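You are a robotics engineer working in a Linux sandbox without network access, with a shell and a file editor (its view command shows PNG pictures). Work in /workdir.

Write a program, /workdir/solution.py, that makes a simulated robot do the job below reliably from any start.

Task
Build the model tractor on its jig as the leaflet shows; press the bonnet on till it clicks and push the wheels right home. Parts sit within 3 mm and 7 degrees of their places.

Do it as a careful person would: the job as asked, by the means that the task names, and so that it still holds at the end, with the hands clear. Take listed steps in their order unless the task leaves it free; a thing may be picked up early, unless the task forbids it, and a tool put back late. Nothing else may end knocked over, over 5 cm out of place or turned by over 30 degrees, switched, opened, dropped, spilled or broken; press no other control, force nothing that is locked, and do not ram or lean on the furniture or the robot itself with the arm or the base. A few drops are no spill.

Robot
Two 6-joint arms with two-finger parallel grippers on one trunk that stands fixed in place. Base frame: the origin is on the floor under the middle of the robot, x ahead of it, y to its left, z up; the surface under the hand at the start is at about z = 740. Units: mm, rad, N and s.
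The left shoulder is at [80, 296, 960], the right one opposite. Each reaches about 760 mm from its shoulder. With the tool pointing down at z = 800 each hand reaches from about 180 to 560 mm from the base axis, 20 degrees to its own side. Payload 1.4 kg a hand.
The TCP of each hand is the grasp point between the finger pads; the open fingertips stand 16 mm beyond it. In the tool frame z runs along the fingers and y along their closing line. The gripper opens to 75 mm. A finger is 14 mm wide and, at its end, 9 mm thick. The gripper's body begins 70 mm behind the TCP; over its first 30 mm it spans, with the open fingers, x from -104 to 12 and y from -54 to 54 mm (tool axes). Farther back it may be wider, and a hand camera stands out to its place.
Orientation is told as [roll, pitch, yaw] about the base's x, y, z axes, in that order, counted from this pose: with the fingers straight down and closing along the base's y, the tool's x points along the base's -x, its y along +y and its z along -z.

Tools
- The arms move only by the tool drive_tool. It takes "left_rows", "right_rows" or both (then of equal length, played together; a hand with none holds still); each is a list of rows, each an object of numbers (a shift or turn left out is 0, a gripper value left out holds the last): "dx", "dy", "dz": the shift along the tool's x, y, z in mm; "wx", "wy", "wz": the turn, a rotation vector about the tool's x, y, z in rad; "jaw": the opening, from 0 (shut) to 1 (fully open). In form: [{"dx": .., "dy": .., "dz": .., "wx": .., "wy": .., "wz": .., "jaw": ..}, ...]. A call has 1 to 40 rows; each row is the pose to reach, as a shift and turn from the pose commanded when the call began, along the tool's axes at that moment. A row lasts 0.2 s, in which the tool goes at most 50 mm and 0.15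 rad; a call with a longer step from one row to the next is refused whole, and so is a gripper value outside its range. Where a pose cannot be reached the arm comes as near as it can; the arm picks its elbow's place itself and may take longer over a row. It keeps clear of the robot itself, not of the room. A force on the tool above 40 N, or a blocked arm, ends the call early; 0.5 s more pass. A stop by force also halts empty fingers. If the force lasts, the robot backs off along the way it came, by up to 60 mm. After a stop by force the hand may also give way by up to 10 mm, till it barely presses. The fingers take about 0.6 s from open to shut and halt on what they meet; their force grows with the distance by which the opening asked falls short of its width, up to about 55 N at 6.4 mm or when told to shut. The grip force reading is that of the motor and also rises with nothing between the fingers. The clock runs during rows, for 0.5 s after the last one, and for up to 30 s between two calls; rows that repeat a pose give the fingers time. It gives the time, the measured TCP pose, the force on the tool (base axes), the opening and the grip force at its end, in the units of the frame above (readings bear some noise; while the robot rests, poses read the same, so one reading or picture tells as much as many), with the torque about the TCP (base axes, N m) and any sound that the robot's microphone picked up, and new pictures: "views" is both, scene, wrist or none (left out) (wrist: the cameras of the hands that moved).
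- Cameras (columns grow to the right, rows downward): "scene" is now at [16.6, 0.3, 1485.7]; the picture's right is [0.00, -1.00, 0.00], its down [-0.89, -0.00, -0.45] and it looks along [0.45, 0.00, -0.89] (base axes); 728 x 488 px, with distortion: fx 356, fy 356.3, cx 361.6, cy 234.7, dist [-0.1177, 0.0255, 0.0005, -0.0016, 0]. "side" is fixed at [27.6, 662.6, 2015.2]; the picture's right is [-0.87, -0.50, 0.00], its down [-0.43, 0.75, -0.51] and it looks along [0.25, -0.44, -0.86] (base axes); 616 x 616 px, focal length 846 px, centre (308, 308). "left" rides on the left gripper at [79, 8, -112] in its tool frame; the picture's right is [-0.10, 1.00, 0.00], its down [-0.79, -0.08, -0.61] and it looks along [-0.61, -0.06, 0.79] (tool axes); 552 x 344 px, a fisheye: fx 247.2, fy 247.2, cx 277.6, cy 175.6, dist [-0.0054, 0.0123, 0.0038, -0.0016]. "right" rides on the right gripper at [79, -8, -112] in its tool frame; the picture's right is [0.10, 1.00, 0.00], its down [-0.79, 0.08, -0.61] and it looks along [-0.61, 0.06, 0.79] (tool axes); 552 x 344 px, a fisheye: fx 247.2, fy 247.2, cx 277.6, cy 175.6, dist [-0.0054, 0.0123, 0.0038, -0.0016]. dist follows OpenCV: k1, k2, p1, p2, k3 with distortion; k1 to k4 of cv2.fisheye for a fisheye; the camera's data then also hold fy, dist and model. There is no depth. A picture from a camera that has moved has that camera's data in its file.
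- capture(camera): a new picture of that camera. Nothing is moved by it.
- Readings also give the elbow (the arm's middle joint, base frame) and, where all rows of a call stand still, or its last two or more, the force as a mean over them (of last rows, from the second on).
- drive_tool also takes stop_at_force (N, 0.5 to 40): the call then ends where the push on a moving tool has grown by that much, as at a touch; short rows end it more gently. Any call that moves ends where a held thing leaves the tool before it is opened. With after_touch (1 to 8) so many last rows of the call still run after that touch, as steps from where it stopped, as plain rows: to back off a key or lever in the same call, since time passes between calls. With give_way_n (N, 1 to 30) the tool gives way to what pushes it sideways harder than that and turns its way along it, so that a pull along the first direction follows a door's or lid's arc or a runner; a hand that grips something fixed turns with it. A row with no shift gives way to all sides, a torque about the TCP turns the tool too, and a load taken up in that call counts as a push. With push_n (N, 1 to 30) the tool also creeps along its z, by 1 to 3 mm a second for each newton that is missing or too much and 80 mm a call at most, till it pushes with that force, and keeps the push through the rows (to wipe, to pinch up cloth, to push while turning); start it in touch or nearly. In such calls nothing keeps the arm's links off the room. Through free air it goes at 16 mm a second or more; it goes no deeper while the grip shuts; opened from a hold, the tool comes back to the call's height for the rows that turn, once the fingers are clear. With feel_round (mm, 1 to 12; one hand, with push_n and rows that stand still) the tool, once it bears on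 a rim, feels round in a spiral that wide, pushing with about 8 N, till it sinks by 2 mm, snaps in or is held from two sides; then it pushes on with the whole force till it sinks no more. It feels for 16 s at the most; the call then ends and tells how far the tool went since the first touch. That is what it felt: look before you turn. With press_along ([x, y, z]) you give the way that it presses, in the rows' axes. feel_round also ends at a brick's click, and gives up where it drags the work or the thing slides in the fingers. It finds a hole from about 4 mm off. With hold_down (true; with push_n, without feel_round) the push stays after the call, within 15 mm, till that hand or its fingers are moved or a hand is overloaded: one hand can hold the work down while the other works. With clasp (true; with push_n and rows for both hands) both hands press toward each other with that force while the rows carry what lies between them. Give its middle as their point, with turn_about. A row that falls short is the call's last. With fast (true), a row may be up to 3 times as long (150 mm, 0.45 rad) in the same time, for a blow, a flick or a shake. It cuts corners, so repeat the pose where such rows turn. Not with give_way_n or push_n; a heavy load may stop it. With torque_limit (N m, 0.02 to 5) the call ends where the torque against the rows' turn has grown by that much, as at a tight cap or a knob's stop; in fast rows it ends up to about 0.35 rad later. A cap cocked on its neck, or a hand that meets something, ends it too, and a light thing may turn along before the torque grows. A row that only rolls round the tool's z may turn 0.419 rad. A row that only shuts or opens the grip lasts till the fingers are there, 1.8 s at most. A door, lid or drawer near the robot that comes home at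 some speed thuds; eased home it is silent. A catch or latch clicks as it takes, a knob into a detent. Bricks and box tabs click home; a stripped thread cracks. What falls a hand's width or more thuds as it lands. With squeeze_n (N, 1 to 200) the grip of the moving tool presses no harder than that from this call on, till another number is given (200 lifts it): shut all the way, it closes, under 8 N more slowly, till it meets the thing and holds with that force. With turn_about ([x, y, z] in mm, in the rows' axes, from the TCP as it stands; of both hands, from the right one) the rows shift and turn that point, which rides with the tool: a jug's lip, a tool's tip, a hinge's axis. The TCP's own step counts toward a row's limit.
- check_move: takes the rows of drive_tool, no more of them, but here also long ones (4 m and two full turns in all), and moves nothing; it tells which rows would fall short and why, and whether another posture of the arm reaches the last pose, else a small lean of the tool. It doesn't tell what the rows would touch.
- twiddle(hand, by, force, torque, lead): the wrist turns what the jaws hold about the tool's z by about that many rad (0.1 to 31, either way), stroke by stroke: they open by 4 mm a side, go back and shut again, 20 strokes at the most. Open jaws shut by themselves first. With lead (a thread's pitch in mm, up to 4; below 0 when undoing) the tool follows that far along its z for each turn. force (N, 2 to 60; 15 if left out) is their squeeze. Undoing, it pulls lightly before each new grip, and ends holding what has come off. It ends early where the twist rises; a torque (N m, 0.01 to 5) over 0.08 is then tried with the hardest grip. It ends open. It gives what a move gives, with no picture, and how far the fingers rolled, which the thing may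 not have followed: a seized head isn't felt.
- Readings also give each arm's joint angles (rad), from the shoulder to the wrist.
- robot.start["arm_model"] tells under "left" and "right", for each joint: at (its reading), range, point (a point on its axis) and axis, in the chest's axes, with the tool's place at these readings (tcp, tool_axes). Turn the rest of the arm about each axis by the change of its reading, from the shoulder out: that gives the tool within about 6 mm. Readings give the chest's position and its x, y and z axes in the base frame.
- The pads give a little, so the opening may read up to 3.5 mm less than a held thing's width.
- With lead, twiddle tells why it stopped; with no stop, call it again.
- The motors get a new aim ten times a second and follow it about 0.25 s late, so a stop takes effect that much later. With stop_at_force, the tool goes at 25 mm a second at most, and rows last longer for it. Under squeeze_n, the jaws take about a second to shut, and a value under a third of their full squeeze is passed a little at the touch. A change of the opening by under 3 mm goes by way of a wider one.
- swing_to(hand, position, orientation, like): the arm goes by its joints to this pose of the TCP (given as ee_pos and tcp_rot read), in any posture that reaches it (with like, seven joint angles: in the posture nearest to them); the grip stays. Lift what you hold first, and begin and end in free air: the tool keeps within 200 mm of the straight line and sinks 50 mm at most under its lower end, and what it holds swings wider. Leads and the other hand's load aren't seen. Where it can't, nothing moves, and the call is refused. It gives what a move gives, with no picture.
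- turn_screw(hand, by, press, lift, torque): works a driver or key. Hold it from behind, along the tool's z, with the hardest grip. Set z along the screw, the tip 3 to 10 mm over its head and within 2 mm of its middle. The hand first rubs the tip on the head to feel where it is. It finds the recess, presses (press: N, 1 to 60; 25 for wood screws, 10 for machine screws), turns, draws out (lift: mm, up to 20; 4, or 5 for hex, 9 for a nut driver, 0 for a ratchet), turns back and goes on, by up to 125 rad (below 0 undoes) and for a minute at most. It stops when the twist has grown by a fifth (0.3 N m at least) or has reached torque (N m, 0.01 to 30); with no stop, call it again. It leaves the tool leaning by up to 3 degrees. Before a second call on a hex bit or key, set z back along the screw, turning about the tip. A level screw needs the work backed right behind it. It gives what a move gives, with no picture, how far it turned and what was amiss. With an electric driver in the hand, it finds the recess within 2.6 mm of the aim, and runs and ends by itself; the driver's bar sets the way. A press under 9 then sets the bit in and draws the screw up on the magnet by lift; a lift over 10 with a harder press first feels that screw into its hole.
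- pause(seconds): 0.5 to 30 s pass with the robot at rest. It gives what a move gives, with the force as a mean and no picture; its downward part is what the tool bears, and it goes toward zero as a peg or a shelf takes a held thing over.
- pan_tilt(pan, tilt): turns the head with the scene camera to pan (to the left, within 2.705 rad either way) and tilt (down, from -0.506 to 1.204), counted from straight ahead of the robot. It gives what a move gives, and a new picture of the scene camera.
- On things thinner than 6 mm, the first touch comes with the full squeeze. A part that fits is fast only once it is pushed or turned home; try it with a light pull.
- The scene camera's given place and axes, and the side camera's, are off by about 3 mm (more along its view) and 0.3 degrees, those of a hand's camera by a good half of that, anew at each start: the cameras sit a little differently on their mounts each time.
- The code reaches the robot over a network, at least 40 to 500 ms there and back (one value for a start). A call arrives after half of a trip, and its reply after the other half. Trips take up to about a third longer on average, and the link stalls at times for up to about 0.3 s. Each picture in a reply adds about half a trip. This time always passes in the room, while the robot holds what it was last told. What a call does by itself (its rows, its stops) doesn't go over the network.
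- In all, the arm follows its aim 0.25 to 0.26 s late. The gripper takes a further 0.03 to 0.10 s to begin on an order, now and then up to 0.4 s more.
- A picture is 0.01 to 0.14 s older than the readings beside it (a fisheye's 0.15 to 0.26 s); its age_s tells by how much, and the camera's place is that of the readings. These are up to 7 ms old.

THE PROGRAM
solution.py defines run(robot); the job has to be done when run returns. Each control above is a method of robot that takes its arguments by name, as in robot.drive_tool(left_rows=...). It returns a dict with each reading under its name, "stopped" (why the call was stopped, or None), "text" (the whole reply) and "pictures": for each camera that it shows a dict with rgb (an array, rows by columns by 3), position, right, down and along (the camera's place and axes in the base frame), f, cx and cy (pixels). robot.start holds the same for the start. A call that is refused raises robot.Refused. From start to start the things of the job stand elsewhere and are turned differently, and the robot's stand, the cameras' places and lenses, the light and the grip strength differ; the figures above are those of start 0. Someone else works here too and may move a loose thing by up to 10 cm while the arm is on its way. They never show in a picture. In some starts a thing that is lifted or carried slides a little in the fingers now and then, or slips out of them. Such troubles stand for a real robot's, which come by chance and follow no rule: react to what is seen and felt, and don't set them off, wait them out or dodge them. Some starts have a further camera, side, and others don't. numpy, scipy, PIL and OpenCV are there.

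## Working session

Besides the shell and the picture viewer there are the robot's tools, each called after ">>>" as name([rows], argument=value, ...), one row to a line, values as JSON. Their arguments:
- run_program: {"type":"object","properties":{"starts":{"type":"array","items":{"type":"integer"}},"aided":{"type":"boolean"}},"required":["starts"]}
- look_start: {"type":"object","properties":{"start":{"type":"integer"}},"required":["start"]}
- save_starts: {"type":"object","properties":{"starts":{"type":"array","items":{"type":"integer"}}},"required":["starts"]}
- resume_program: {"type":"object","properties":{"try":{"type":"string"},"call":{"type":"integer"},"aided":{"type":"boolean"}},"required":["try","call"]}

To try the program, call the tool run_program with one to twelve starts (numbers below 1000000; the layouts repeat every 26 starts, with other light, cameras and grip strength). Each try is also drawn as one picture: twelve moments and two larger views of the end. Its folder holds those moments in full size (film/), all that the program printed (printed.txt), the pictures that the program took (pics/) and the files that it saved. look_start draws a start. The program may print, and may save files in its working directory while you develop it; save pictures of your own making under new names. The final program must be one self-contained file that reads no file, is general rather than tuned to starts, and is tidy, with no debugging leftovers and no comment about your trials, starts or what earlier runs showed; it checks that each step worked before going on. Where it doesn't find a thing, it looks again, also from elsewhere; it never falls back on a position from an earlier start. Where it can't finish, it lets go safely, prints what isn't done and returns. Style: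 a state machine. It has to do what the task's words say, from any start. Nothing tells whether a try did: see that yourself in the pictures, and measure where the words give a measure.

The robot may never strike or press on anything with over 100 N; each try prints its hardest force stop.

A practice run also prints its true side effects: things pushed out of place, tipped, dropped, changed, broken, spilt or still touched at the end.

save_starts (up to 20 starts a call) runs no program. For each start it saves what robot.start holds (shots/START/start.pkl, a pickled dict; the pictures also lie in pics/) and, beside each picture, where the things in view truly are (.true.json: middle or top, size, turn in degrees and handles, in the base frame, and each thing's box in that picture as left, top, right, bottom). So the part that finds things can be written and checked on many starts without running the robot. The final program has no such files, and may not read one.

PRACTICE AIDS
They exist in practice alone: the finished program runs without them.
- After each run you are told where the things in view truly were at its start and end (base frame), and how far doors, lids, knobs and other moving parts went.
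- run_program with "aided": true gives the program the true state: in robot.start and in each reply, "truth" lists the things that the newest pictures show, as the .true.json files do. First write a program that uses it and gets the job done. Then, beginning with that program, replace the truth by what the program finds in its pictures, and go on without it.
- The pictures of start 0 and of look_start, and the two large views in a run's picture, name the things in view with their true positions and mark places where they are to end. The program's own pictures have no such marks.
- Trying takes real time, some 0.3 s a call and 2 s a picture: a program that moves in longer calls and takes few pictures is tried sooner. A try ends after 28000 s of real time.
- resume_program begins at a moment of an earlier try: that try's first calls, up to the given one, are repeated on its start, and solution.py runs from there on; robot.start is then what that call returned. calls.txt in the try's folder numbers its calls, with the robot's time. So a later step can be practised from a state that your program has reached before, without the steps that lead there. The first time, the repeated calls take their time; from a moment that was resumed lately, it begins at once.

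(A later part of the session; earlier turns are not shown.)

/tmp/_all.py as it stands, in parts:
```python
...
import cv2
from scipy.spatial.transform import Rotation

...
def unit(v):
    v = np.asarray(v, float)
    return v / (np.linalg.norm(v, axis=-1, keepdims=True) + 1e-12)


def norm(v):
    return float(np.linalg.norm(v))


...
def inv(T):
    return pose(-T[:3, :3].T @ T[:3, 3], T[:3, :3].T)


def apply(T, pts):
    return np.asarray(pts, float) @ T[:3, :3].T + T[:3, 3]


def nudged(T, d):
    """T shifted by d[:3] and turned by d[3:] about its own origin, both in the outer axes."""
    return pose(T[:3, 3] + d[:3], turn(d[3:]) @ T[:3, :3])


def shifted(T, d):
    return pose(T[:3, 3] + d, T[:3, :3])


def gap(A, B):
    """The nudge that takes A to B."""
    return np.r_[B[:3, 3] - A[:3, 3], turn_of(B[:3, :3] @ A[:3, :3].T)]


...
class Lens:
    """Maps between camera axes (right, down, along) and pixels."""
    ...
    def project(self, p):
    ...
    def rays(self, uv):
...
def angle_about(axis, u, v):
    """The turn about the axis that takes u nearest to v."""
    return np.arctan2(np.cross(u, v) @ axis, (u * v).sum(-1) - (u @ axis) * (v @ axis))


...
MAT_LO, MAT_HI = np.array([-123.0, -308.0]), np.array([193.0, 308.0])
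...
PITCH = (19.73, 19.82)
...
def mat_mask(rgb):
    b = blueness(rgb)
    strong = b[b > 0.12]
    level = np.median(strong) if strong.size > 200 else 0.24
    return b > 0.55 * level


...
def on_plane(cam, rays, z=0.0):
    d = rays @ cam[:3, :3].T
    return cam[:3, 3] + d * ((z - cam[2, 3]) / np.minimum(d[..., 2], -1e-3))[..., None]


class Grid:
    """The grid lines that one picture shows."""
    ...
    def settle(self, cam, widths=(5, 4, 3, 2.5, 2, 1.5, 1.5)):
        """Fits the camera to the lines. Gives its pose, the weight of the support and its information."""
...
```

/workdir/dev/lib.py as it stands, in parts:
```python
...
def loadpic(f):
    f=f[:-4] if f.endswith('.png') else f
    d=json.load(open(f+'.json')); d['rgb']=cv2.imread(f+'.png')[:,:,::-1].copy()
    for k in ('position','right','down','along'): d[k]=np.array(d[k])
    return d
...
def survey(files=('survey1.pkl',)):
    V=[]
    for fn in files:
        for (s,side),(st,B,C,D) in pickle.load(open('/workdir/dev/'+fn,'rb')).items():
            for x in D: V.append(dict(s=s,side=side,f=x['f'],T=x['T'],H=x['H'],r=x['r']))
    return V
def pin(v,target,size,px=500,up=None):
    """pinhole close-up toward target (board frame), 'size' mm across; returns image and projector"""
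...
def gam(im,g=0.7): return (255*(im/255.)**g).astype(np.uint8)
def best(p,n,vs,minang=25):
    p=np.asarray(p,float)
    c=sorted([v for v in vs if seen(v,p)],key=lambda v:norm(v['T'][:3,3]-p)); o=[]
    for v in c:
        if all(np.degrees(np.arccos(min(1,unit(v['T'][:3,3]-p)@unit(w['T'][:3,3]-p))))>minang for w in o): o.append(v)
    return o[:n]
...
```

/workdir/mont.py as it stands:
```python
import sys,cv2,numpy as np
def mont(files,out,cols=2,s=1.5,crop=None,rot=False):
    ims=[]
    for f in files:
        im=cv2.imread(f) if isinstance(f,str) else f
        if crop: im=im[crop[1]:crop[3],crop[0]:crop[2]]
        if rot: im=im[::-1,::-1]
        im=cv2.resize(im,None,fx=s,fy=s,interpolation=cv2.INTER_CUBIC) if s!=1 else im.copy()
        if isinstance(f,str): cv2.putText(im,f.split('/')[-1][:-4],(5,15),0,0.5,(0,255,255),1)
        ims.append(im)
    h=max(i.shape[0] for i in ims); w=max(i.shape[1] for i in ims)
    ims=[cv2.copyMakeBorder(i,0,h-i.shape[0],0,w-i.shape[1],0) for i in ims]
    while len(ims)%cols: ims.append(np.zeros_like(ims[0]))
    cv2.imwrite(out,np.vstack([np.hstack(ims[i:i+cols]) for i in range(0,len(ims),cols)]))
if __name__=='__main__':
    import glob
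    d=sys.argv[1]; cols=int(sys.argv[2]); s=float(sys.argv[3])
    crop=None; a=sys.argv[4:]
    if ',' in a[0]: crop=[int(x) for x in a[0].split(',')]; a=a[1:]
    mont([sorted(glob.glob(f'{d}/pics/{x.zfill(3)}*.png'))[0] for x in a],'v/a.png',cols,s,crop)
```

```bash
cd /workdir/dev; cat > t9.py <<'E'
from lib import *
V=survey()
from collections import Counter,defaultdict
c=defaultdict(Counter)
for v in V:
    d=loadpic(v['f']); L=Lens(d); m=mat_mask(d['rgb'])[::3,::3]; uv=np.stack(np.meshgrid(np.arange(0,552,3),np.arange(0,344,3)),-1)
    p=on_plane(v['T'],L.rays(uv))[...,:2]; ok=np.hypot(uv[...,0]-277,uv[...,1]-175)<270
    sc={}
    for i in (-1,0,1):
        for j in (-1,0,1):
            q=p+np.array([i,j])*PITCH; ins=((q>MAT_LO)&(q<MAT_HI)).all(-1)
            sc[i,j]=(3*(m&~ins&ok).sum()+(~m&ins&ok).sum())
    c[v['s'],v['side']][min(sc,key=sc.get)]+=1
for k in c: print(k,c[k])
E
python3 t9.py
```

```text
(0, 'left') Counter({(0, 0): 36})
(0, 'right') Counter({(0, 0): 35, (0, 1): 1})
(2, 'left') Counter({(-1, 0): 32, (-1, -1): 4})
(2, 'right') Counter({(0, 0): 34, (0, -1): 2})
(5, 'left') Counter({(-1, 0): 32, (-1, -1): 4})
(5, 'right') Counter({(0, 0): 33, (0, -1): 2, (0, 1): 1})
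(12, 'left') Counter({(-1, 0): 36})
(12, 'right') Counter({(0, 0): 32, (0, 1): 3, (0, -1): 1})
```

```bash
cd /workdir/dev; cat > t9.py <<'E'
from lib import *
V=survey(); sel=[]
for p in ([0,-45,75],[0,50,55]): sel+=[(v['f'],p,v['T']) for v in best(np.array(p),6,V,28)]
S=pickle.load(open('survey1.pkl','rb'))
for k in ((2,'left'),(5,'left'),(12,'left')):
    for x in S[k][3]:
        d=loadpic(x['f']); x['T'],x['sc'],x['H']=Grid(d['rgb'],Lens(d)).settle(shifted(x['T'],[-PITCH[0],0,0]))
pickle.dump(S,open('survey1.pkl','wb'))
V={v['f']:v for v in survey()}
prs=[]
for f,p,T in sel:
    pr=pin(dict(f=f,T=T),p,135,480)[1]; D=T@inv(V[f]['T']); prs.append(lambda X,pr=pr,D=D:pr(apply(D,X)))
exec(open('t8.py').read().split('prs.append(pin(v,p,135,480)[1])')[1])
E
python3 t9.py; python3 t7.py | tail -1
```

```text
raxle+ [ 60.8 -55.   48.2] 2.0
raxle- [-59.4 -54.6  53.9] 1.2
pin [  0.  -16.1 105.1] 1.3
shoulder [  0.3 -16.4  95.1] 1.6
colbase [ -0.1 -15.9  63.9] 1.6
seat++ [  9.6 -46.3  71.6] 0.8
seat-- [ -7.7 -58.1  66.3] 28.6
mud out y+ [-32.6 -43.6  69.8] 2.8
mud in y- [-23.7 -65.1  71.2] 8.2
dash-+ [-12.9   8.7  84.3] 7.5
dash+- [15.8 -1.2 84. ] 1.8
gear-- [-15.7 -75.6  65.7] 3.5
foot-+ [-32.1  -4.1  43.9] 2.0
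hitch [ -6.4 -93.7  41.5] 2.2
rad++ [14.6 89.4 51.7] 4.9
rad-- [-14.4  72.4  51.3] 9.1
eng-+ [-13.6  66.8  52.2] 5.0
eng-- [-11.8  13.9  50.2] 0.1
fax- [-49.7  69.8  33.2] 1.5
beam [-33.6  74.1  35.9] 1.2
jigfront [-12.8 100.2  43.8] 1.8
jig2 [-21.9  57.   42.4] 7.6
jig3 [-21.4   7.2  43.2] 0.2
jigrear [-17.9 -82.6  55.5] 3.2
house [-34.8 -67.2  60.6] 0.4
gearfront [-10.    8.5  54.8] 10.7
framefront [-15.7  92.1  45.3] 1.0
lever [  7.4 -35.3  75.9] 2.2
['dq', 'C', 'Cr', 'base', 'baser', 'grav', 'sg', 'dir', 'gain', 'len', 'sin'] [0.57 0.6  0.62 0.1  0.13 0.1 ] q [1.92 2.74 3.99 4.04 1.74 1.86]
```

```bash
cd /workdir; sed -i 's/^from scipy.spatial.transform import Rotation/from scipy.spatial import ConvexHull\nfrom scipy.spatial.transform import Rotation/' src/00_head.py; cat > src/40_shape.py <<'E'
# ----------------------------------------------------------------------------------------------
# Shapes: unions of painted convex solids, with their edges, surfaces and distance fields
# ----------------------------------------------------------------------------------------------
def box(xs, ys, zs, paint):
    return [(np.array([(x, y, z) for x in xs for y in ys for z in zs], float), paint)]


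def pm(half, middle=0.0):
    return middle - half, middle + half


def rod(axis, middle, radius, ends, paint, sides=20):
    """A cylinder (or cone, with two radii) along axis 0, 1 or 2; middle gives the two other coordinates."""
    a = (np.arange(sides) + 0.5) * 2 * np.pi / sides
    radii = np.broadcast_to(radius, 2) * (1 + 3.3 / sides ** 2)
    rings = [np.insert(middle + r * np.stack([np.cos(a), np.sin(a)], 1), axis, end, 1) for r, end in zip(radii, ends)]
    return [(np.vstack(rings), paint)]


def pocket(x, y, half_x, half_y, wall, zs, paint):
    """Four walls round an opening."""
    walls = []
    for s in (-1, 1):
        walls += box((x + s * half_x, x + s * (half_x + wall)), pm(half_y + wall, y), zs, paint)
        walls += box(pm(half_x, x), (y + s * half_y, y + s * (half_y + wall)), zs, paint)
    return walls


def moved(solids, T):
    return [(apply(T, v), paint) for v, paint in solids]


def both_sides(solids, axis=0):
    return solids + [(v * (1 - 2 * np.eye(3)[axis]), paint) for v, paint in solids]


class Shape:
    def __init__(self, solids, spacing=1.6):
        self.solids, self.spacing = solids, spacing
        self.paints = [paint for _, paint in solids]
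        self.verts = np.vstack([v for v, _ in solids])
        self.lo, self.hi = self.verts.min(0), self.verts.max(0)
        self.middle = (self.lo + self.hi) / 2
        self.radius = np.linalg.norm(self.verts - self.middle, axis=1).max()
        planes, self.creases, self.faces, first = [], [], [], 0
        for i, (v, _) in enumerate(solids):
            hull = ConvexHull(v)
            same = np.abs(hull.equations[:, None] - hull.equations).max(-1) < 1e-4
            face = same.argmax(1)
            planes.append(hull.equations[np.unique(face)])
            for t, others in enumerate(hull.neighbors):
                for o in others[(others > t) & (face[others] != face[t])]:
                    a, b = np.intersect1d(hull.simplices[t], hull.simplices[o]) + first
                    self.creases.append((a, b, hull.equations[t, :3], hull.equations[o, :3], i))
            for f in np.unique(face):
                n, ring = hull.equations[f, :3], np.unique(hull.simplices[face == f])
                d = v[ring] - v[ring].mean(0)
                self.faces.append((ring[np.argsort(angle_about(n, d[0], d))] + first, n, i))
            first += len(v)
        self.starts = np.cumsum([0] + [len(p) for p in planes[:-1]])
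        self.planes = np.vstack(planes).astype(np.float32)

    def depths(self, pts):
        """How far each point lies outside each solid."""
        return np.maximum.reduceat(self.planes[:, :3] @ pts.T.astype(np.float32) + self.planes[:, 3:], self.starts).T

    def hits(self, eye, dirs):
        """For rays from one point: the multiple of each direction at which it enters the shape, and the solid."""
        reach, solid = np.full(len(dirs), np.inf), np.zeros(len(dirs), int)
        u = unit(dirs)
        off = self.middle - eye
        close = np.nonzero(off @ off - (u @ off) ** 2 < self.radius ** 2)[0]
        out = (self.planes[:, :3] @ eye + self.planes[:, 3]).astype(np.float32)[:, None]
        for i in range(0, len(close), 1500):
            some = close[i:i + 1500]
            rate = self.planes[:, :3] @ dirs[some].T.astype(np.float32)
            rate[np.abs(rate) < 1e-9] = 1e-9
            t = -out / rate
            enter = np.maximum.reduceat(np.where(rate < 0, t, -np.inf), self.starts)
            leave = np.minimum.reduceat(np.where(rate > 0, t, np.inf), self.starts)
            enter[(enter > leave) | (enter < 0)] = np.inf
            reach[some], solid[some] = enter.min(0), enter.argmin(0)
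        return reach, solid

    @cached_property
    def edges(self):
        """Points on the edges that can show: place, direction, the two faces' normals, sharpness and solid."""
        rows = []
        for a, b, n1, n2, i in self.creases:
            count = max(1, round(norm(self.verts[a] - self.verts[b]) / self.spacing))
            rows += [(a, b, i, (k + 0.5) / count, *n1, *n2) for k in range(count)]
        rows = np.array(rows)
        (a, b, solid), share, n1, n2 = rows[:, :3].T.astype(int), rows[:, 3:4], rows[:, 4:7], rows[:, 7:]
        p = self.verts[a] * (1 - share) + self.verts[b] * share
        kind = np.unique(self.paints, return_inverse=True)[1]
        cosine = (n1 * n2).sum(1, keepdims=True)
        over1, over2 = unit(n1 - cosine * n2), unit(n2 - cosine * n1)
        beside = [self.depths(p + 0.3 * d - 0.15 * n) for d, n in ((over1, n2), (over2, n1))]
        alike = (kind[solid][:, None] == kind) & (solid[:, None] != np.arange(len(kind)))
        seam = (beside[0] < 0) & alike, (beside[1] < 0) & alike
        covered = (self.depths(p + 0.25 * unit(n1 + n2)) < 0).any(1)
        buried = (self.depths(p + 0.1 * (n1 - over1)) < 0).any(1) & (self.depths(p + 0.1 * (n2 - over2)) < 0).any(1)
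        keep = ~buried & (covered | ~(seam[0].any(1) | seam[1].any(1)))
        return SimpleNamespace(p=p[keep], t=unit(self.verts[b] - self.verts[a])[keep], n1=n1[keep], n2=n2[keep],
                               sharp=cosine[keep, 0] < 0.75, solid=solid[keep], ends=(a[keep], b[keep], share[keep]))

    @cached_property
    def skin(self):
        """Points spread over the outer surface."""
        pts = [self.verts]
        step = max(3.0, self.radius / 12)
        for a, b, *_ in self.creases:
            pts.append(np.linspace(self.verts[a], self.verts[b], 2 + int(norm(self.verts[a] - self.verts[b]) / step)))
        for ring, _, _ in self.faces:
            rim, middle = self.verts[ring], self.verts[ring].mean(0)
            rim = np.vstack([np.linspace(a, b, 2 + int(norm(a - b) / step)) for a, b in zip(rim, np.roll(rim, 1, 0))])
            pts += [middle + k * (rim - middle) for k in np.arange(0, 1, step / np.abs(rim - middle).max())]
        pts = np.vstack(pts)
        pts = pts[np.unique(np.round(pts / step), axis=0, return_index=True)[1]]
        return pts[self.depths(pts).min(1) > -0.5]

    @cached_property
    def field(self):
        step = max(1.0, self.radius / 60)
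        origin = self.lo - FIELD_RANGE
        size = np.ceil((self.hi - self.lo + 2 * FIELD_RANGE) / step).astype(int) + 1
        depth = np.full(size, 9.0, np.float32)
        for (v, _), planes in zip(self.solids, np.split(self.planes, self.starts[1:])):
            lo, hi = (np.round((c - origin) / step).astype(int) for c in (v.min(0) - 3 * step, v.max(0) + 4 * step))
            x, y, z = np.ix_(*[(origin[i] + step * np.arange(lo[i], hi[i])).astype(np.float32) for i in range(3)])
            d = reduce(np.maximum, (a * x + b * y + c * z + e for a, b, c, e in planes))
            part = depth[lo[0]:hi[0], lo[1]:hi[1], lo[2]:hi[2]]
            np.minimum(part, d, out=part)
        outer = ndimage.distance_transform_edt(depth > 0.6 * step) * step
        return origin, step, np.where(depth < 2 * step, depth, outer).astype(np.float32)

    def distance(self, pts):
        """Distance of points (in the shape's frame) from it, up to FIELD_RANGE."""
        near = ((pts > self.lo - FIELD_RANGE) & (pts < self.hi + FIELD_RANGE)).all(-1)
        d = np.full(near.shape, FIELD_RANGE)
        if near.any():
            origin, step, values = self.field
            d[near] = ndimage.map_coordinates(values, ((pts[near] - origin) / step).T, order=1, mode='nearest')
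        return np.minimum(d, FIELD_RANGE)
E
cat > src/00_head.py <<'E'
"""Builds the model tractor on its jig, in the order of the leaflet."""
from functools import cached_property, lru_cache, reduce
from types import SimpleNamespace

import cv2
import numpy as np
from scipy import ndimage
from scipy.spatial import ConvexHull
from scipy.spatial.transform import Rotation

PIXEL_ORIGIN = -0.5
FIELD_RANGE = 22.0
E
cat > dev/mfit.py <<'E'
from lib import *
def vis_edges(sh,T,cam,occ=()):
    E=sh.edges; eye=apply(inv(T),cam[:3,3]); d=E.p-eye; u=unit(d)
    a,b=(E.n1*u).sum(1),(E.n2*u).sum(1); sil=a*b<0
    idx=np.nonzero(sil|(E.sharp&(a<-0.12)&(b<-0.12)))[0]
    dist=np.linalg.norm(d[idx],axis=1)
    ok=sh.hits(eye,u[idx])[0]>dist-0.8
    for o,To in occ: ok&=o.hits(apply(inv(To),cam[:3,3]),u[idx]@(To[:3,:3].T@T[:3,:3]).T)[0]>dist-0.8
    return idx[ok],sil[idx[ok]]
def peaks(img,uv,n,R):
    ts=np.arange(-R-1,R+1.01,0.5); tv=n[:,::-1]*[1,-1]; prof=0
    for k in (-0.8,0,0.8):
        q=(uv[:,None]+n[:,None]*ts[:,None]+k*tv[:,None]).astype(np.float32); prof=prof+cv2.remap(img,q[...,0],q[...,1],cv2.INTER_CUBIC)/3
    g=np.linalg.norm(prof[:,2:]-prof[:,:-2],axis=-1); l,c,r=g[:,:-2],g[:,1:-1],g[:,2:]
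    pk=(c>l)&(c>=r); t=ts[2:-2]+0.25*(l-r)/np.minimum(l-2*c+r,-1e-6)
    return t,np.where(pk,c,0)
_c={}
def vdata(v):
    if v['f'] not in _c:
        d=loadpic(v['f']); _c[v['f']]=(d['rgb'],Lens(d))
    return _c[v['f']]
def gripmask(side,_m={}):
    if side not in _m:
        ims=[cv2.imread(f).max(-1) for f in sorted(glob.glob(f'/workdir/runs/007_start0/pics/*_{side}.png'))]
        _m[side]=cv2.dilate((np.percentile(ims,30,axis=0)<75).astype(np.uint8)*(np.percentile(ims,85,axis=0)<110).astype(np.uint8),np.ones((17,17)))>0
    return _m[side]
def fit(build,P,obs,sigmas=(2.5,2,1.5,1,0.8,0.7),fixed=(),free=None,spacing=1.6,psd=2.0,occ=None,mask=True,camfree=False):
    """obs: list of (view,key); free: dict key->[T, sd6] object poses"""
    names=[k for k in P if k not in fixed]; P=dict(P); keys=list(free); P0=dict(P); T0={k:free[k][0] for k in keys}
    n=len(names)+6*len(keys)
    for sg in sigmas:
        sh=Shape(build(SimpleNamespace(**P)),spacing); a,b,s=sh.edges.ends
        dV=np.zeros((len(a),3,len(names)))
        for i,k in enumerate(names):
            V=np.vstack([v for v,_ in build(SimpleNamespace(**{**P,k:P[k]+0.01}))]); dv=(V-sh.verts)/0.01; dV[:,:,i]=dv[a]*(1-s)+dv[b]*s
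        H=np.zeros((n,n)); g=np.zeros(n); tot=0; sw=0; se=0
        for v,key in obs:
            rgb,L=vdata(v); T=free[key][0]; cam=v['T']; idx,sil=vis_edges(sh,T,cam,occ(v) if occ else ())
            if len(idx)<5: continue
            M=inv(cam)@T; pc=apply(M,sh.edges.p[idx]); uv=L.project(pc)
            Jp=np.stack([(L.project(pc+0.01*e)-uv)/0.01 for e in np.eye(3)],-1)
            tv=np.einsum('nij,nj->ni',Jp,sh.edges.t[idx]@M[:3,:3].T); ln=np.linalg.norm(tv,axis=1); nn=unit(tv)[:,::-1]*[1,-1]
            ok=(uv[:,1]>6)&(uv[:,1]<338)&(np.hypot(uv[:,0]-276,uv[:,1]-172)<262)&(pc[:,2]>0)
            if mask: ui=np.clip(uv.round().astype(int),0,[551,343]); ok&=~gripmask(v['side'])[ui[:,1],ui[:,0]]
            if ok.sum()<5: continue
            idx,uv,Jp,nn,ln,sil=[x[ok] for x in (idx,uv,Jp,nn,ln,sil)]
            t,st=peaks(rgb.astype(np.float32),uv,nn,int(np.ceil(2.5*sg)))
            w=np.clip((st-6)/40,0,1)*np.exp(-0.5*(t/sg)**2); W=w.sum(1); e=(w*t).sum(1)/(W+1e-9); W=W/(W+0.15)*np.minimum(ln*spacing/2,1)
            Jn=np.einsum('ni,nij->nj',nn,Jp)@cam[:3,:3].T
            J=np.zeros((len(idx),n)); J[:,:len(names)]=np.einsum('ni,nik->nk',Jn@T[:3,:3],dV[idx]); o=len(names)+6*keys.index(key)
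            J[:,o:o+3]=Jn; J[:,o+3:o+6]=np.cross(sh.edges.p[idx]@T[:3,:3].T,Jn)
            H+=(J.T*W)@J; g+=(J.T*W)@e; tot+=len(idx); sw+=W.sum(); se+=(W*e*e).sum()
        pr=np.r_[np.full(len(names),psd),np.concatenate([free[k][1] for k in keys])]**-2.0
        r0=np.r_[[P0[k]-P[k] for k in names],np.concatenate([gap(free[k][0],T0[k]) for k in keys])]
        A=H/8+np.diag(pr); x=np.linalg.solve(A,g/8+pr*r0)
        for i,k in enumerate(names): P[k]=round(float(P[k]+x[i]),2)
        for j,k in enumerate(keys): free[k][0]=nudged(free[k][0],x[len(names)+6*j:][:6])
    sd=np.sqrt(np.diag(np.linalg.inv(A)))
    print('pts',tot,'w %.2f rms %.2f'%(sw/tot,np.sqrt(se/sw)),' '.join(f"{k}={P[k]}"+('?' if sd[i]>0.3 else '') for i,k in enumerate(names)))
    return P
def overlay(v,sh,T,target,size,px=480,g=0.7,occ=(),both=False):
    im,pr=pin(v,target,size,px); im=gam(im,g); raw=im.copy()
    if sh is not None:
        idx,sil=vis_edges(sh,T,v['T'],occ)
        for q,s in zip(pr(apply(T,sh.edges.p[idx])),sil): cv2.circle(im,(int(q[0]*8),int(q[1]*8)),7,(0,255,0) if s else (255,0,255),-1,cv2.LINE_AA,3)
    cv2.putText(im,f"{v.get('s')} {v['f'][-13:-4]}",(5,15),0,0.45,(0,255,255))
    return np.vstack([raw,im]) if both else im
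E
cat > dev/m_chassis.py <<'E'
from mfit import *
def build(p):
    s=box(pm(p.fx),(p.g1,p.f1),(p.fz0,p.fz1),'grey')+box(pm(p.gx),(p.g0,p.g1),(p.fz0,p.gz),'grey')
    s+=box(pm(p.dx),(p.d0,p.d1),(p.gz,p.dz),'grey')
    s+=pocket(0,p.ry,p.rx,p.rh,p.w,(p.fz1,p.rz),'grey')+pocket(0,p.ey,p.ex,p.eh,p.w,(p.fz1,p.ez),'grey')+pocket(0,p.sy,p.sx,p.sh,p.w2,(p.gz,p.sz),'grey')
    s+=rod(2,(0,p.cy),p.cr,(p.gz,p.cz),'black')+rod(2,(0,p.cy),p.pr,(p.cz,p.pz),'black')
    s+=box(pm(p.bx),pm(p.bh,p.fy),(p.bz0,p.bz1),'grey')+box(pm(p.hx),(p.h0,p.g0),(p.hz0,p.hz1),'dark')
    s+=both_sides(box((p.gx,p.ax),pm(p.ah,p.ay),(p.az0,p.az1),'grey')+pocket(p.mx,p.my,p.mw,p.mh,p.w3,(p.az1,p.mz),'grey')
       +rod(0,(p.ay,p.raz),p.rar,(p.ax,p.rax),'steel')+rod(0,(p.fy,p.faz),p.far,(p.bx,p.fax),'steel')+box((p.gx,p.px),(p.p0,p.p1),(p.pz0,p.pz1),'dark'))
    s+=box(pm(p.j1x),(p.j10,p.j11),(0,p.j1z),'wood')+both_sides(box((p.j2a,p.j2b),(p.j20,p.j21),(0,p.j2z),'wood')+box((p.j3a,p.j3b),(p.j30,p.j31),(0,p.j3z),'wood')+box((p.j4a,p.j4b),(p.j40,p.j41),(0,p.j4z),'wood'))
    return s
P=dict(fx=15,g1=10,f1=92,fz0=38,fz1=46,gx=15.5,g0=-76,gz=64,dx=15,d0=-1,d1=8,dz=84,ry=81,rx=12.5,rh=6.5,w=2,rz=52,ey=40,ex=11.7,eh=24.7,ez=51,sy=-56,sx=7.7,sh=7.7,w2=2,sz=72,
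 cy=-16,cr=4.5,cz=95,pr=2.5,pz=105.5,bx=34,bh=4.5,fy=70,bz0=27,bz1=37,hx=6.5,h0=-94,hz0=39,hz1=42,ax=35,ah=12,ay=-55,az0=40,az1=61,mx=28,my=-55,mw=2.2,mh=9.5,w3=2,mz=70,raz=50,rar=3.2,rax=61,faz=32,far=2.3,fax=50,px=32,p0=-42,p1=-4,pz0=42,pz1=44,
 j1x=13,j10=93.5,j11=100,j1z=44,j2a=15.5,j2b=22,j20=43,j21=57,j2z=43,j3a=16,j3b=22,j30=-1,j31=7,j3z=43,j4a=9,j4b=18,j40=-83,j41=-77,j4z=55)
if __name__=='__main__':
    V=[v for v in survey() if v['s']!=12 and norm(v['T'][:3,3]-[0,0,60])<330]; print(len(V))
    free={s:[np.eye(4),np.array([.001]*3+[1e-5]*3)] for s in (0,2,5)}
    P=fit(build,P,[(v,v['s']) for v in V],free=free,sigmas=(1.5,1.5,1.2,1,1,0.8,0.7,0.7),spacing=2.5); pickle.dump(P,open('chassisP.pkl','wb'))
    sh=Shape(build(SimpleNamespace(**P)),1.2)
    mont([overlay(v,sh,np.eye(4),p,125) for p in ([0,-45,70],[0,50,50]) for v in best(p,4,V,35)],'/workdir/v/a.png',4,1)
E
cd dev; time python3 m_chassis.py
```

```text
126
pts 116865 w 0.66 rms 0.38 fx=14.61 g1=10.02 f1=93.52 fz0=37.93 fz1=44.99 gx=14.74 g0=-75.35 gz=62.88 dx=14.83 d0=-0.56 d1=8.66 dz=85.24 ry=80.7 rx=13.04 rh=7.17 w=0.94 rz=50.99 ey=39.61 ex=12.25 eh=25.48 ez=50.06 sy=-55.92 sx=7.92 sh=7.78 w2=1.42 sz=72.25 cy=-15.94 cr=4.65 cz=93.42 pr=2.78 pz=104.54 bx=33.67 bh=4.66 fy=69.94 bz0=27.62 bz1=37.21 hx=6.94 h0=-93.71 hz0=42.07? hz1=42.25 ax=35.61 ah=11.49 ay=-54.91 az0=41.57 az1=58.06 mx=27.98 my=-54.88 mw=2.58 mh=9.64 w3=2.1 mz=68.53 raz=49.0 rar=3.36 rax=59.85 faz=33.46 far=0.99 fax=49.74 px=31.87 p0=-42.44 p1=-3.73 pz0=43.12 pz1=43.21 j1x=11.9 j10=94.39 j11=100.6 j1z=43.55 j2a=14.54 j2b=20.87 j20=44.06 j21=57.88 j2z=43.39 j3a=15.58 j3b=20.96 j30=-1.8 j31=7.87 j3z=43.41 j4a=8.14 j4b=17.72 j40=-82.64 j41=-76.4 j4z=48.03
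real	0m47.537s
user	1m25.983s
sys	0m0.826s
```

View /workdir/v/a.png

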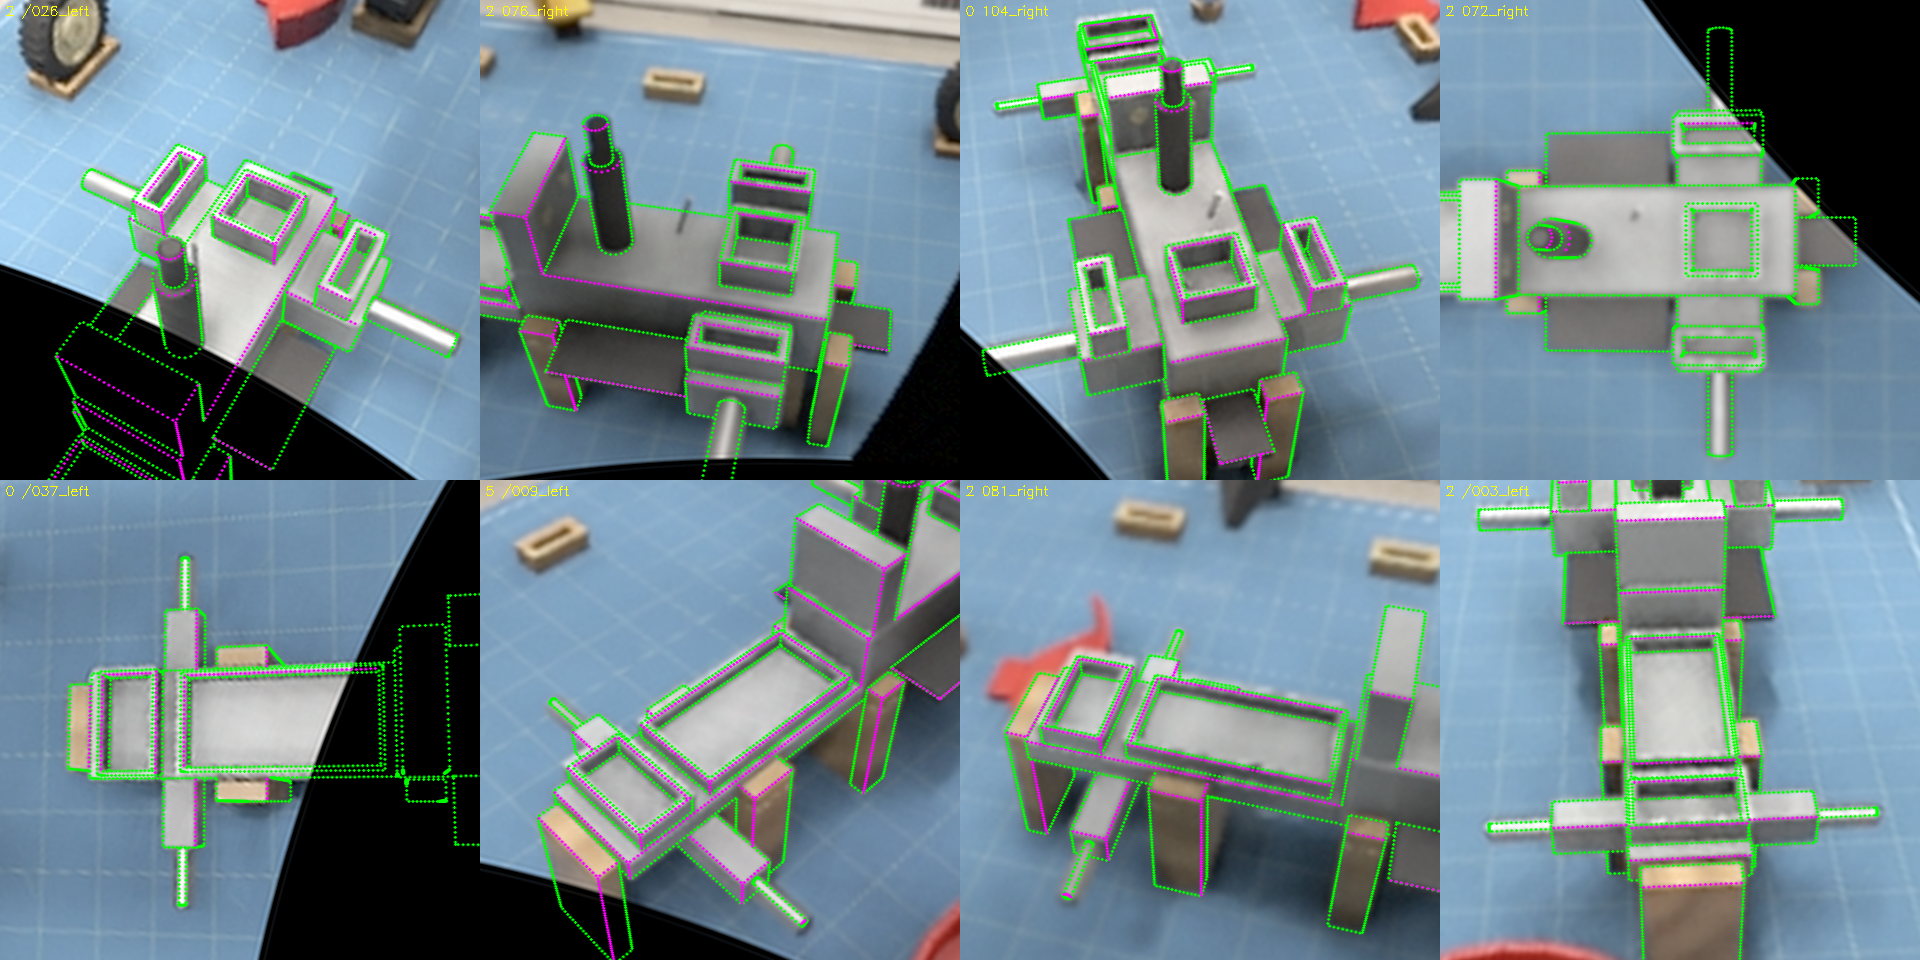

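```bash
cd /workdir && ls && wc -l src/*.py dev/*.py && ls runs
```

```text
dev
mont.py
pics
runs
shots
solution.py
src
start0
v
   12 src/00_head.py
  109 src/10_geometry.py
   92 src/20_kinematics.py
  123 src/30_mat.py
  144 src/40_shape.py
   42 dev/e1.py
   49 dev/e2.py
   73 dev/lib.py
   20 dev/m_chassis.py
   67 dev/mfit.py
    6 dev/mk.py
   12 dev/t1.py
   39 dev/t2.py
   10 dev/t3.py
   15 dev/t4.py
   18 dev/t5.py
   34 dev/t6.py
   26 dev/t7.py
   10 dev/t8.py
   13 dev/t9.py
  914 total
003_start0
004_start1
004_start2
004_start3
005_start1
005_start4
006_start1
007_start0
007_start12
007_start2
007_start5
```

```bash
cd /workdir && cat src/00_head.py src/10_geometry.py src/20_kinematics.py
```

```text
"""Builds the model tractor on its jig, in the order of the leaflet."""
from functools import cached_property, lru_cache, reduce
from types import SimpleNamespace

import cv2
import numpy as np
from scipy import ndimage
from scipy.spatial import ConvexHull
from scipy.spatial.transform import Rotation

PIXEL_ORIGIN = -0.5
FIELD_RANGE = 22.0
# ----------------------------------------------------------------------------------------------
# Poses (4 x 4 matrices, mm) and cameras
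# ----------------------------------------------------------------------------------------------
EX, EY, EZ = np.eye(3)
TOOL_DOWN = np.diag([-1.0, 1.0, -1.0])
deg = np.radians


def unit(v):
    v = np.asarray(v, float)
    return v / (np.linalg.norm(v, axis=-1, keepdims=True) + 1e-12)


def norm(v):
    return float(np.linalg.norm(v))


def turn(w):
    """Rotation matrix of a rotation vector."""
    return cv2.Rodrigues(np.asarray(w, float).reshape(3, 1))[0]


def turn_of(R):
    return Rotation.from_matrix(R[:3, :3]).as_rotvec()


def pose(p=(0, 0, 0), R=None):
    T = np.eye(4)
    T[:3, 3] = p
    if R is not None:
        T[:3, :3] = R
    return T


def spin(axis, degrees, p=(0, 0, 0)):
    return pose(p, turn(unit(axis) * deg(degrees)))


def inv(T):
    return pose(-T[:3, :3].T @ T[:3, 3], T[:3, :3].T)


def apply(T, pts):
    return np.asarray(pts, float) @ T[:3, :3].T + T[:3, 3]


def nudged(T, d):
    """T shifted by d[:3] and turned by d[3:] about its own origin, both in the outer axes."""
    return pose(T[:3, 3] + d[:3], turn(d[3:]) @ T[:3, :3])


def shifted(T, d):
    return pose(T[:3, 3] + d, T[:3, :3])


def gap(A, B):
    """The nudge that takes A to B."""
    return np.r_[B[:3, 3] - A[:3, 3], turn_of(B[:3, :3] @ A[:3, :3].T)]


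def apart(A, B):
    """Distance (mm) and angle (degrees) between two poses."""
    d = gap(A, B)
    return norm(d[:3]), np.degrees(norm(d[3:]))


class Lens:
    """Maps between camera axes (right, down, along) and pixels."""

    def __init__(self, picture):
        self.f = np.array([picture['f'], picture.get('fy', picture['f'])], float)
        self.c = np.array([picture['cx'], picture['cy']], float) + PIXEL_ORIGIN
        self.fisheye = picture.get('model') == 'fisheye'
        self.k = np.r_[np.asarray(picture.get('dist', []), float), np.zeros(5)][:5]
        self.height, self.width = picture['rgb'].shape[:2]

    def _bend(self, a):
        k, s = self.k, a * a
        return a * (1 + s * (k[0] + s * (k[1] + s * (k[2] + s * k[3]))))

    def _distort(self, xy):
        k, x, y = self.k, xy[..., 0], xy[..., 1]
        s = np.minimum(x * x + y * y, 3.0)
        g = 1 + s * (k[0] + s * (k[1] + s * k[4]))
        return np.stack([x * g + 2 * k[2] * x * y + k[3] * (s + 2 * x * x),
                         y * g + k[2] * (s + 2 * y * y) + 2 * k[3] * x * y], -1)

    def project(self, p):
        if self.fisheye:
            r = np.hypot(p[..., 0], p[..., 1]) + 1e-9
            a = np.arctan2(r, p[..., 2])
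            bent = self._bend(np.minimum(a, 1.3)) + np.maximum(a - 1.3, 0)
            xy = p[..., :2] * (bent / r)[..., None]
        else:
            xy = self._distort(p[..., :2] / np.maximum(p[..., 2:], 1e-3))
        return xy * self.f + self.c

    def rays(self, uv):
        d = (np.asarray(uv, float) - self.c) / self.f
        if self.fisheye:
            r = np.hypot(d[..., 0], d[..., 1]) + 1e-12
            a = r.copy()
            for _ in range(6):
                a += r - self._bend(a)
            return np.concatenate([d * (np.sin(a) / r)[..., None], np.cos(a)[..., None]], -1)
        xy = d.copy()
        for _ in range(15):
            xy += d - self._distort(xy)
        return unit(np.concatenate([xy, np.ones_like(xy[..., :1])], -1))
# ----------------------------------------------------------------------------------------------
# Kinematics of one arm (base frame)
# ----------------------------------------------------------------------------------------------
JOINTS = [0, 1, 3, 4, 5, 6]


def read_pose(reply, side):
    return pose(reply[side + '_ee_pos'], Rotation.from_euler('xyz', reply[side + '_tcp_rot']).as_matrix() @ TOOL_DOWN)


def cross_matrix(a):
    return np.array([[0, -a[2], a[1]], [a[2], 0, -a[0]], [-a[1], a[0], 0]])


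def angle_about(axis, u, v):
    """The turn about the axis that takes u nearest to v."""
    return np.arctan2(np.cross(u, v) @ axis, (u * v).sum(-1) - (u @ axis) * (v @ axis))


def swung(axis, angle, v):
    c, s = np.cos(angle)[..., None], np.sin(angle)[..., None]
    return v * c + np.cross(axis, v) * s + axis * np.asarray(v @ axis)[..., None] * (1 - c)


class Chain:
    """Forward and inverse kinematics; joint angles may come in batches."""

    def __init__(self, start, side):
        model = start['arm_model'][side]
        chest = pose(start['chest position'], np.array(start['chest axes'], float).T)
        self.at = np.array(model['at'])[JOINTS]
        self.lo, self.hi = np.array(model['range'])[JOINTS].T
        self.axes = unit(np.array(model['axis'])[JOINTS] @ chest[:3, :3].T)
        self.points = apply(chest, np.array(model['point'])[JOINTS])
        self.tool = chest @ pose(model['tcp'], Rotation.from_matrix(np.array(model['tool_axes']).T).as_matrix())
        self.K = [cross_matrix(a) for a in self.axes]

    def frames(self, q):
        """Tool poses, and the joints' axes and points."""
        q = np.asarray(q, float)
        R, p = np.broadcast_to(np.eye(3), q.shape[:-1] + (3, 3)), np.zeros(q.shape[:-1] + (3,))
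        axes, points = [], []
        for i, K in enumerate(self.K):
            axes.append(R @ self.axes[i])
            points.append(R @ self.points[i] + p)
            a = (q[..., i] - self.at[i])[..., None, None]
            R = R @ (np.eye(3) + np.sin(a) * K + (1 - np.cos(a)) * (K @ K))
            p = points[-1] - R @ self.points[i]
        T = np.zeros(q.shape[:-1] + (4, 4))
        T[..., :3, :3], T[..., :3, 3], T[..., 3, 3] = R @ self.tool[:3, :3], R @ self.tool[:3, 3] + p, 1
        return T, np.stack(axes, -2), np.stack(points, -2)

    def fk(self, q):
        return self.frames(q)[0]

    def fk_jacobian(self, q):
        T, axes, points = self.frames(q)
        J = np.concatenate([np.cross(axes, T[..., None, :3, 3] - points), axes], -1)
        return T, np.swapaxes(J, -1, -2)

    def polish(self, goal, q, rounds=4):
        """Newton steps toward one tool pose."""
        for _ in range(rounds):
            T, J = self.fk_jacobian(q)
            q = q + np.linalg.solve(J, gap(T, goal))
        return q

    def ik(self, T):
        """Joint angles for tool poses (elbow up), and each one's margin (rad) to the ends of its travel."""
        a, P = self.axes, self.points
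        wrist = P[5] + a[5] * np.dot(P[4] - P[5], a[5])
        W = T[..., :3, :3] @ apply(inv(self.tool), wrist) + T[..., :3, 3]
        d0 = angle_about(a[0], wrist - P[0], W - P[0])
        W = P[0] + swung(a[0], -d0, W - P[0])
        roll = swung(a[0], -d0, T[..., :3, :3] @ (self.tool[:3, :3].T @ a[5]))
        side = swung(a[0], -d0, T[..., :3, :3] @ (self.tool[:3, :3].T @ a[4]))
        lean = np.cross(a[4], a[5]) @ a[1]
        d4 = np.sign(lean) * (np.arcsin(np.clip(roll @ a[1], -1, 1)) - np.arcsin(a[5] @ a[1]))
        pitch = angle_about(a[1], swung(a[4], d4, a[5]), roll)
        d5 = angle_about(a[5], a[4], swung(a[4], -d4, swung(a[1], -pitch, side)))
        flat = np.eye(3) - np.outer(a[1], a[1])
        reach = (W - swung(a[1], pitch, wrist - P[3]) - P[1]) @ flat
        upper, fore = (P[2] - P[1]) @ flat, (P[3] - P[2]) @ flat
        cosine = ((reach ** 2).sum(-1) - upper @ upper - fore @ fore) / (2 * norm(upper) * norm(fore))
        bend = np.arccos(np.clip(cosine, -1, 1))
        d2 = bend - angle_about(a[1], upper, fore)
        d1 = angle_about(a[1], upper + swung(a[1], d2, fore), reach)
        q = self.at + np.stack([d0, d1, d2, pitch - d1 - d2, d4, d5], -1)
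        middle = (self.lo + self.hi) / 2
        q = (q - middle + np.pi) % (2 * np.pi) - np.pi + middle
        margin = np.minimum(np.minimum(q - self.lo, self.hi - q).min(-1), 0.5 * (bend - 0.25))
        return q, np.minimum(margin, np.minimum(1 - cosine, 1 + cosine) * 20)
```

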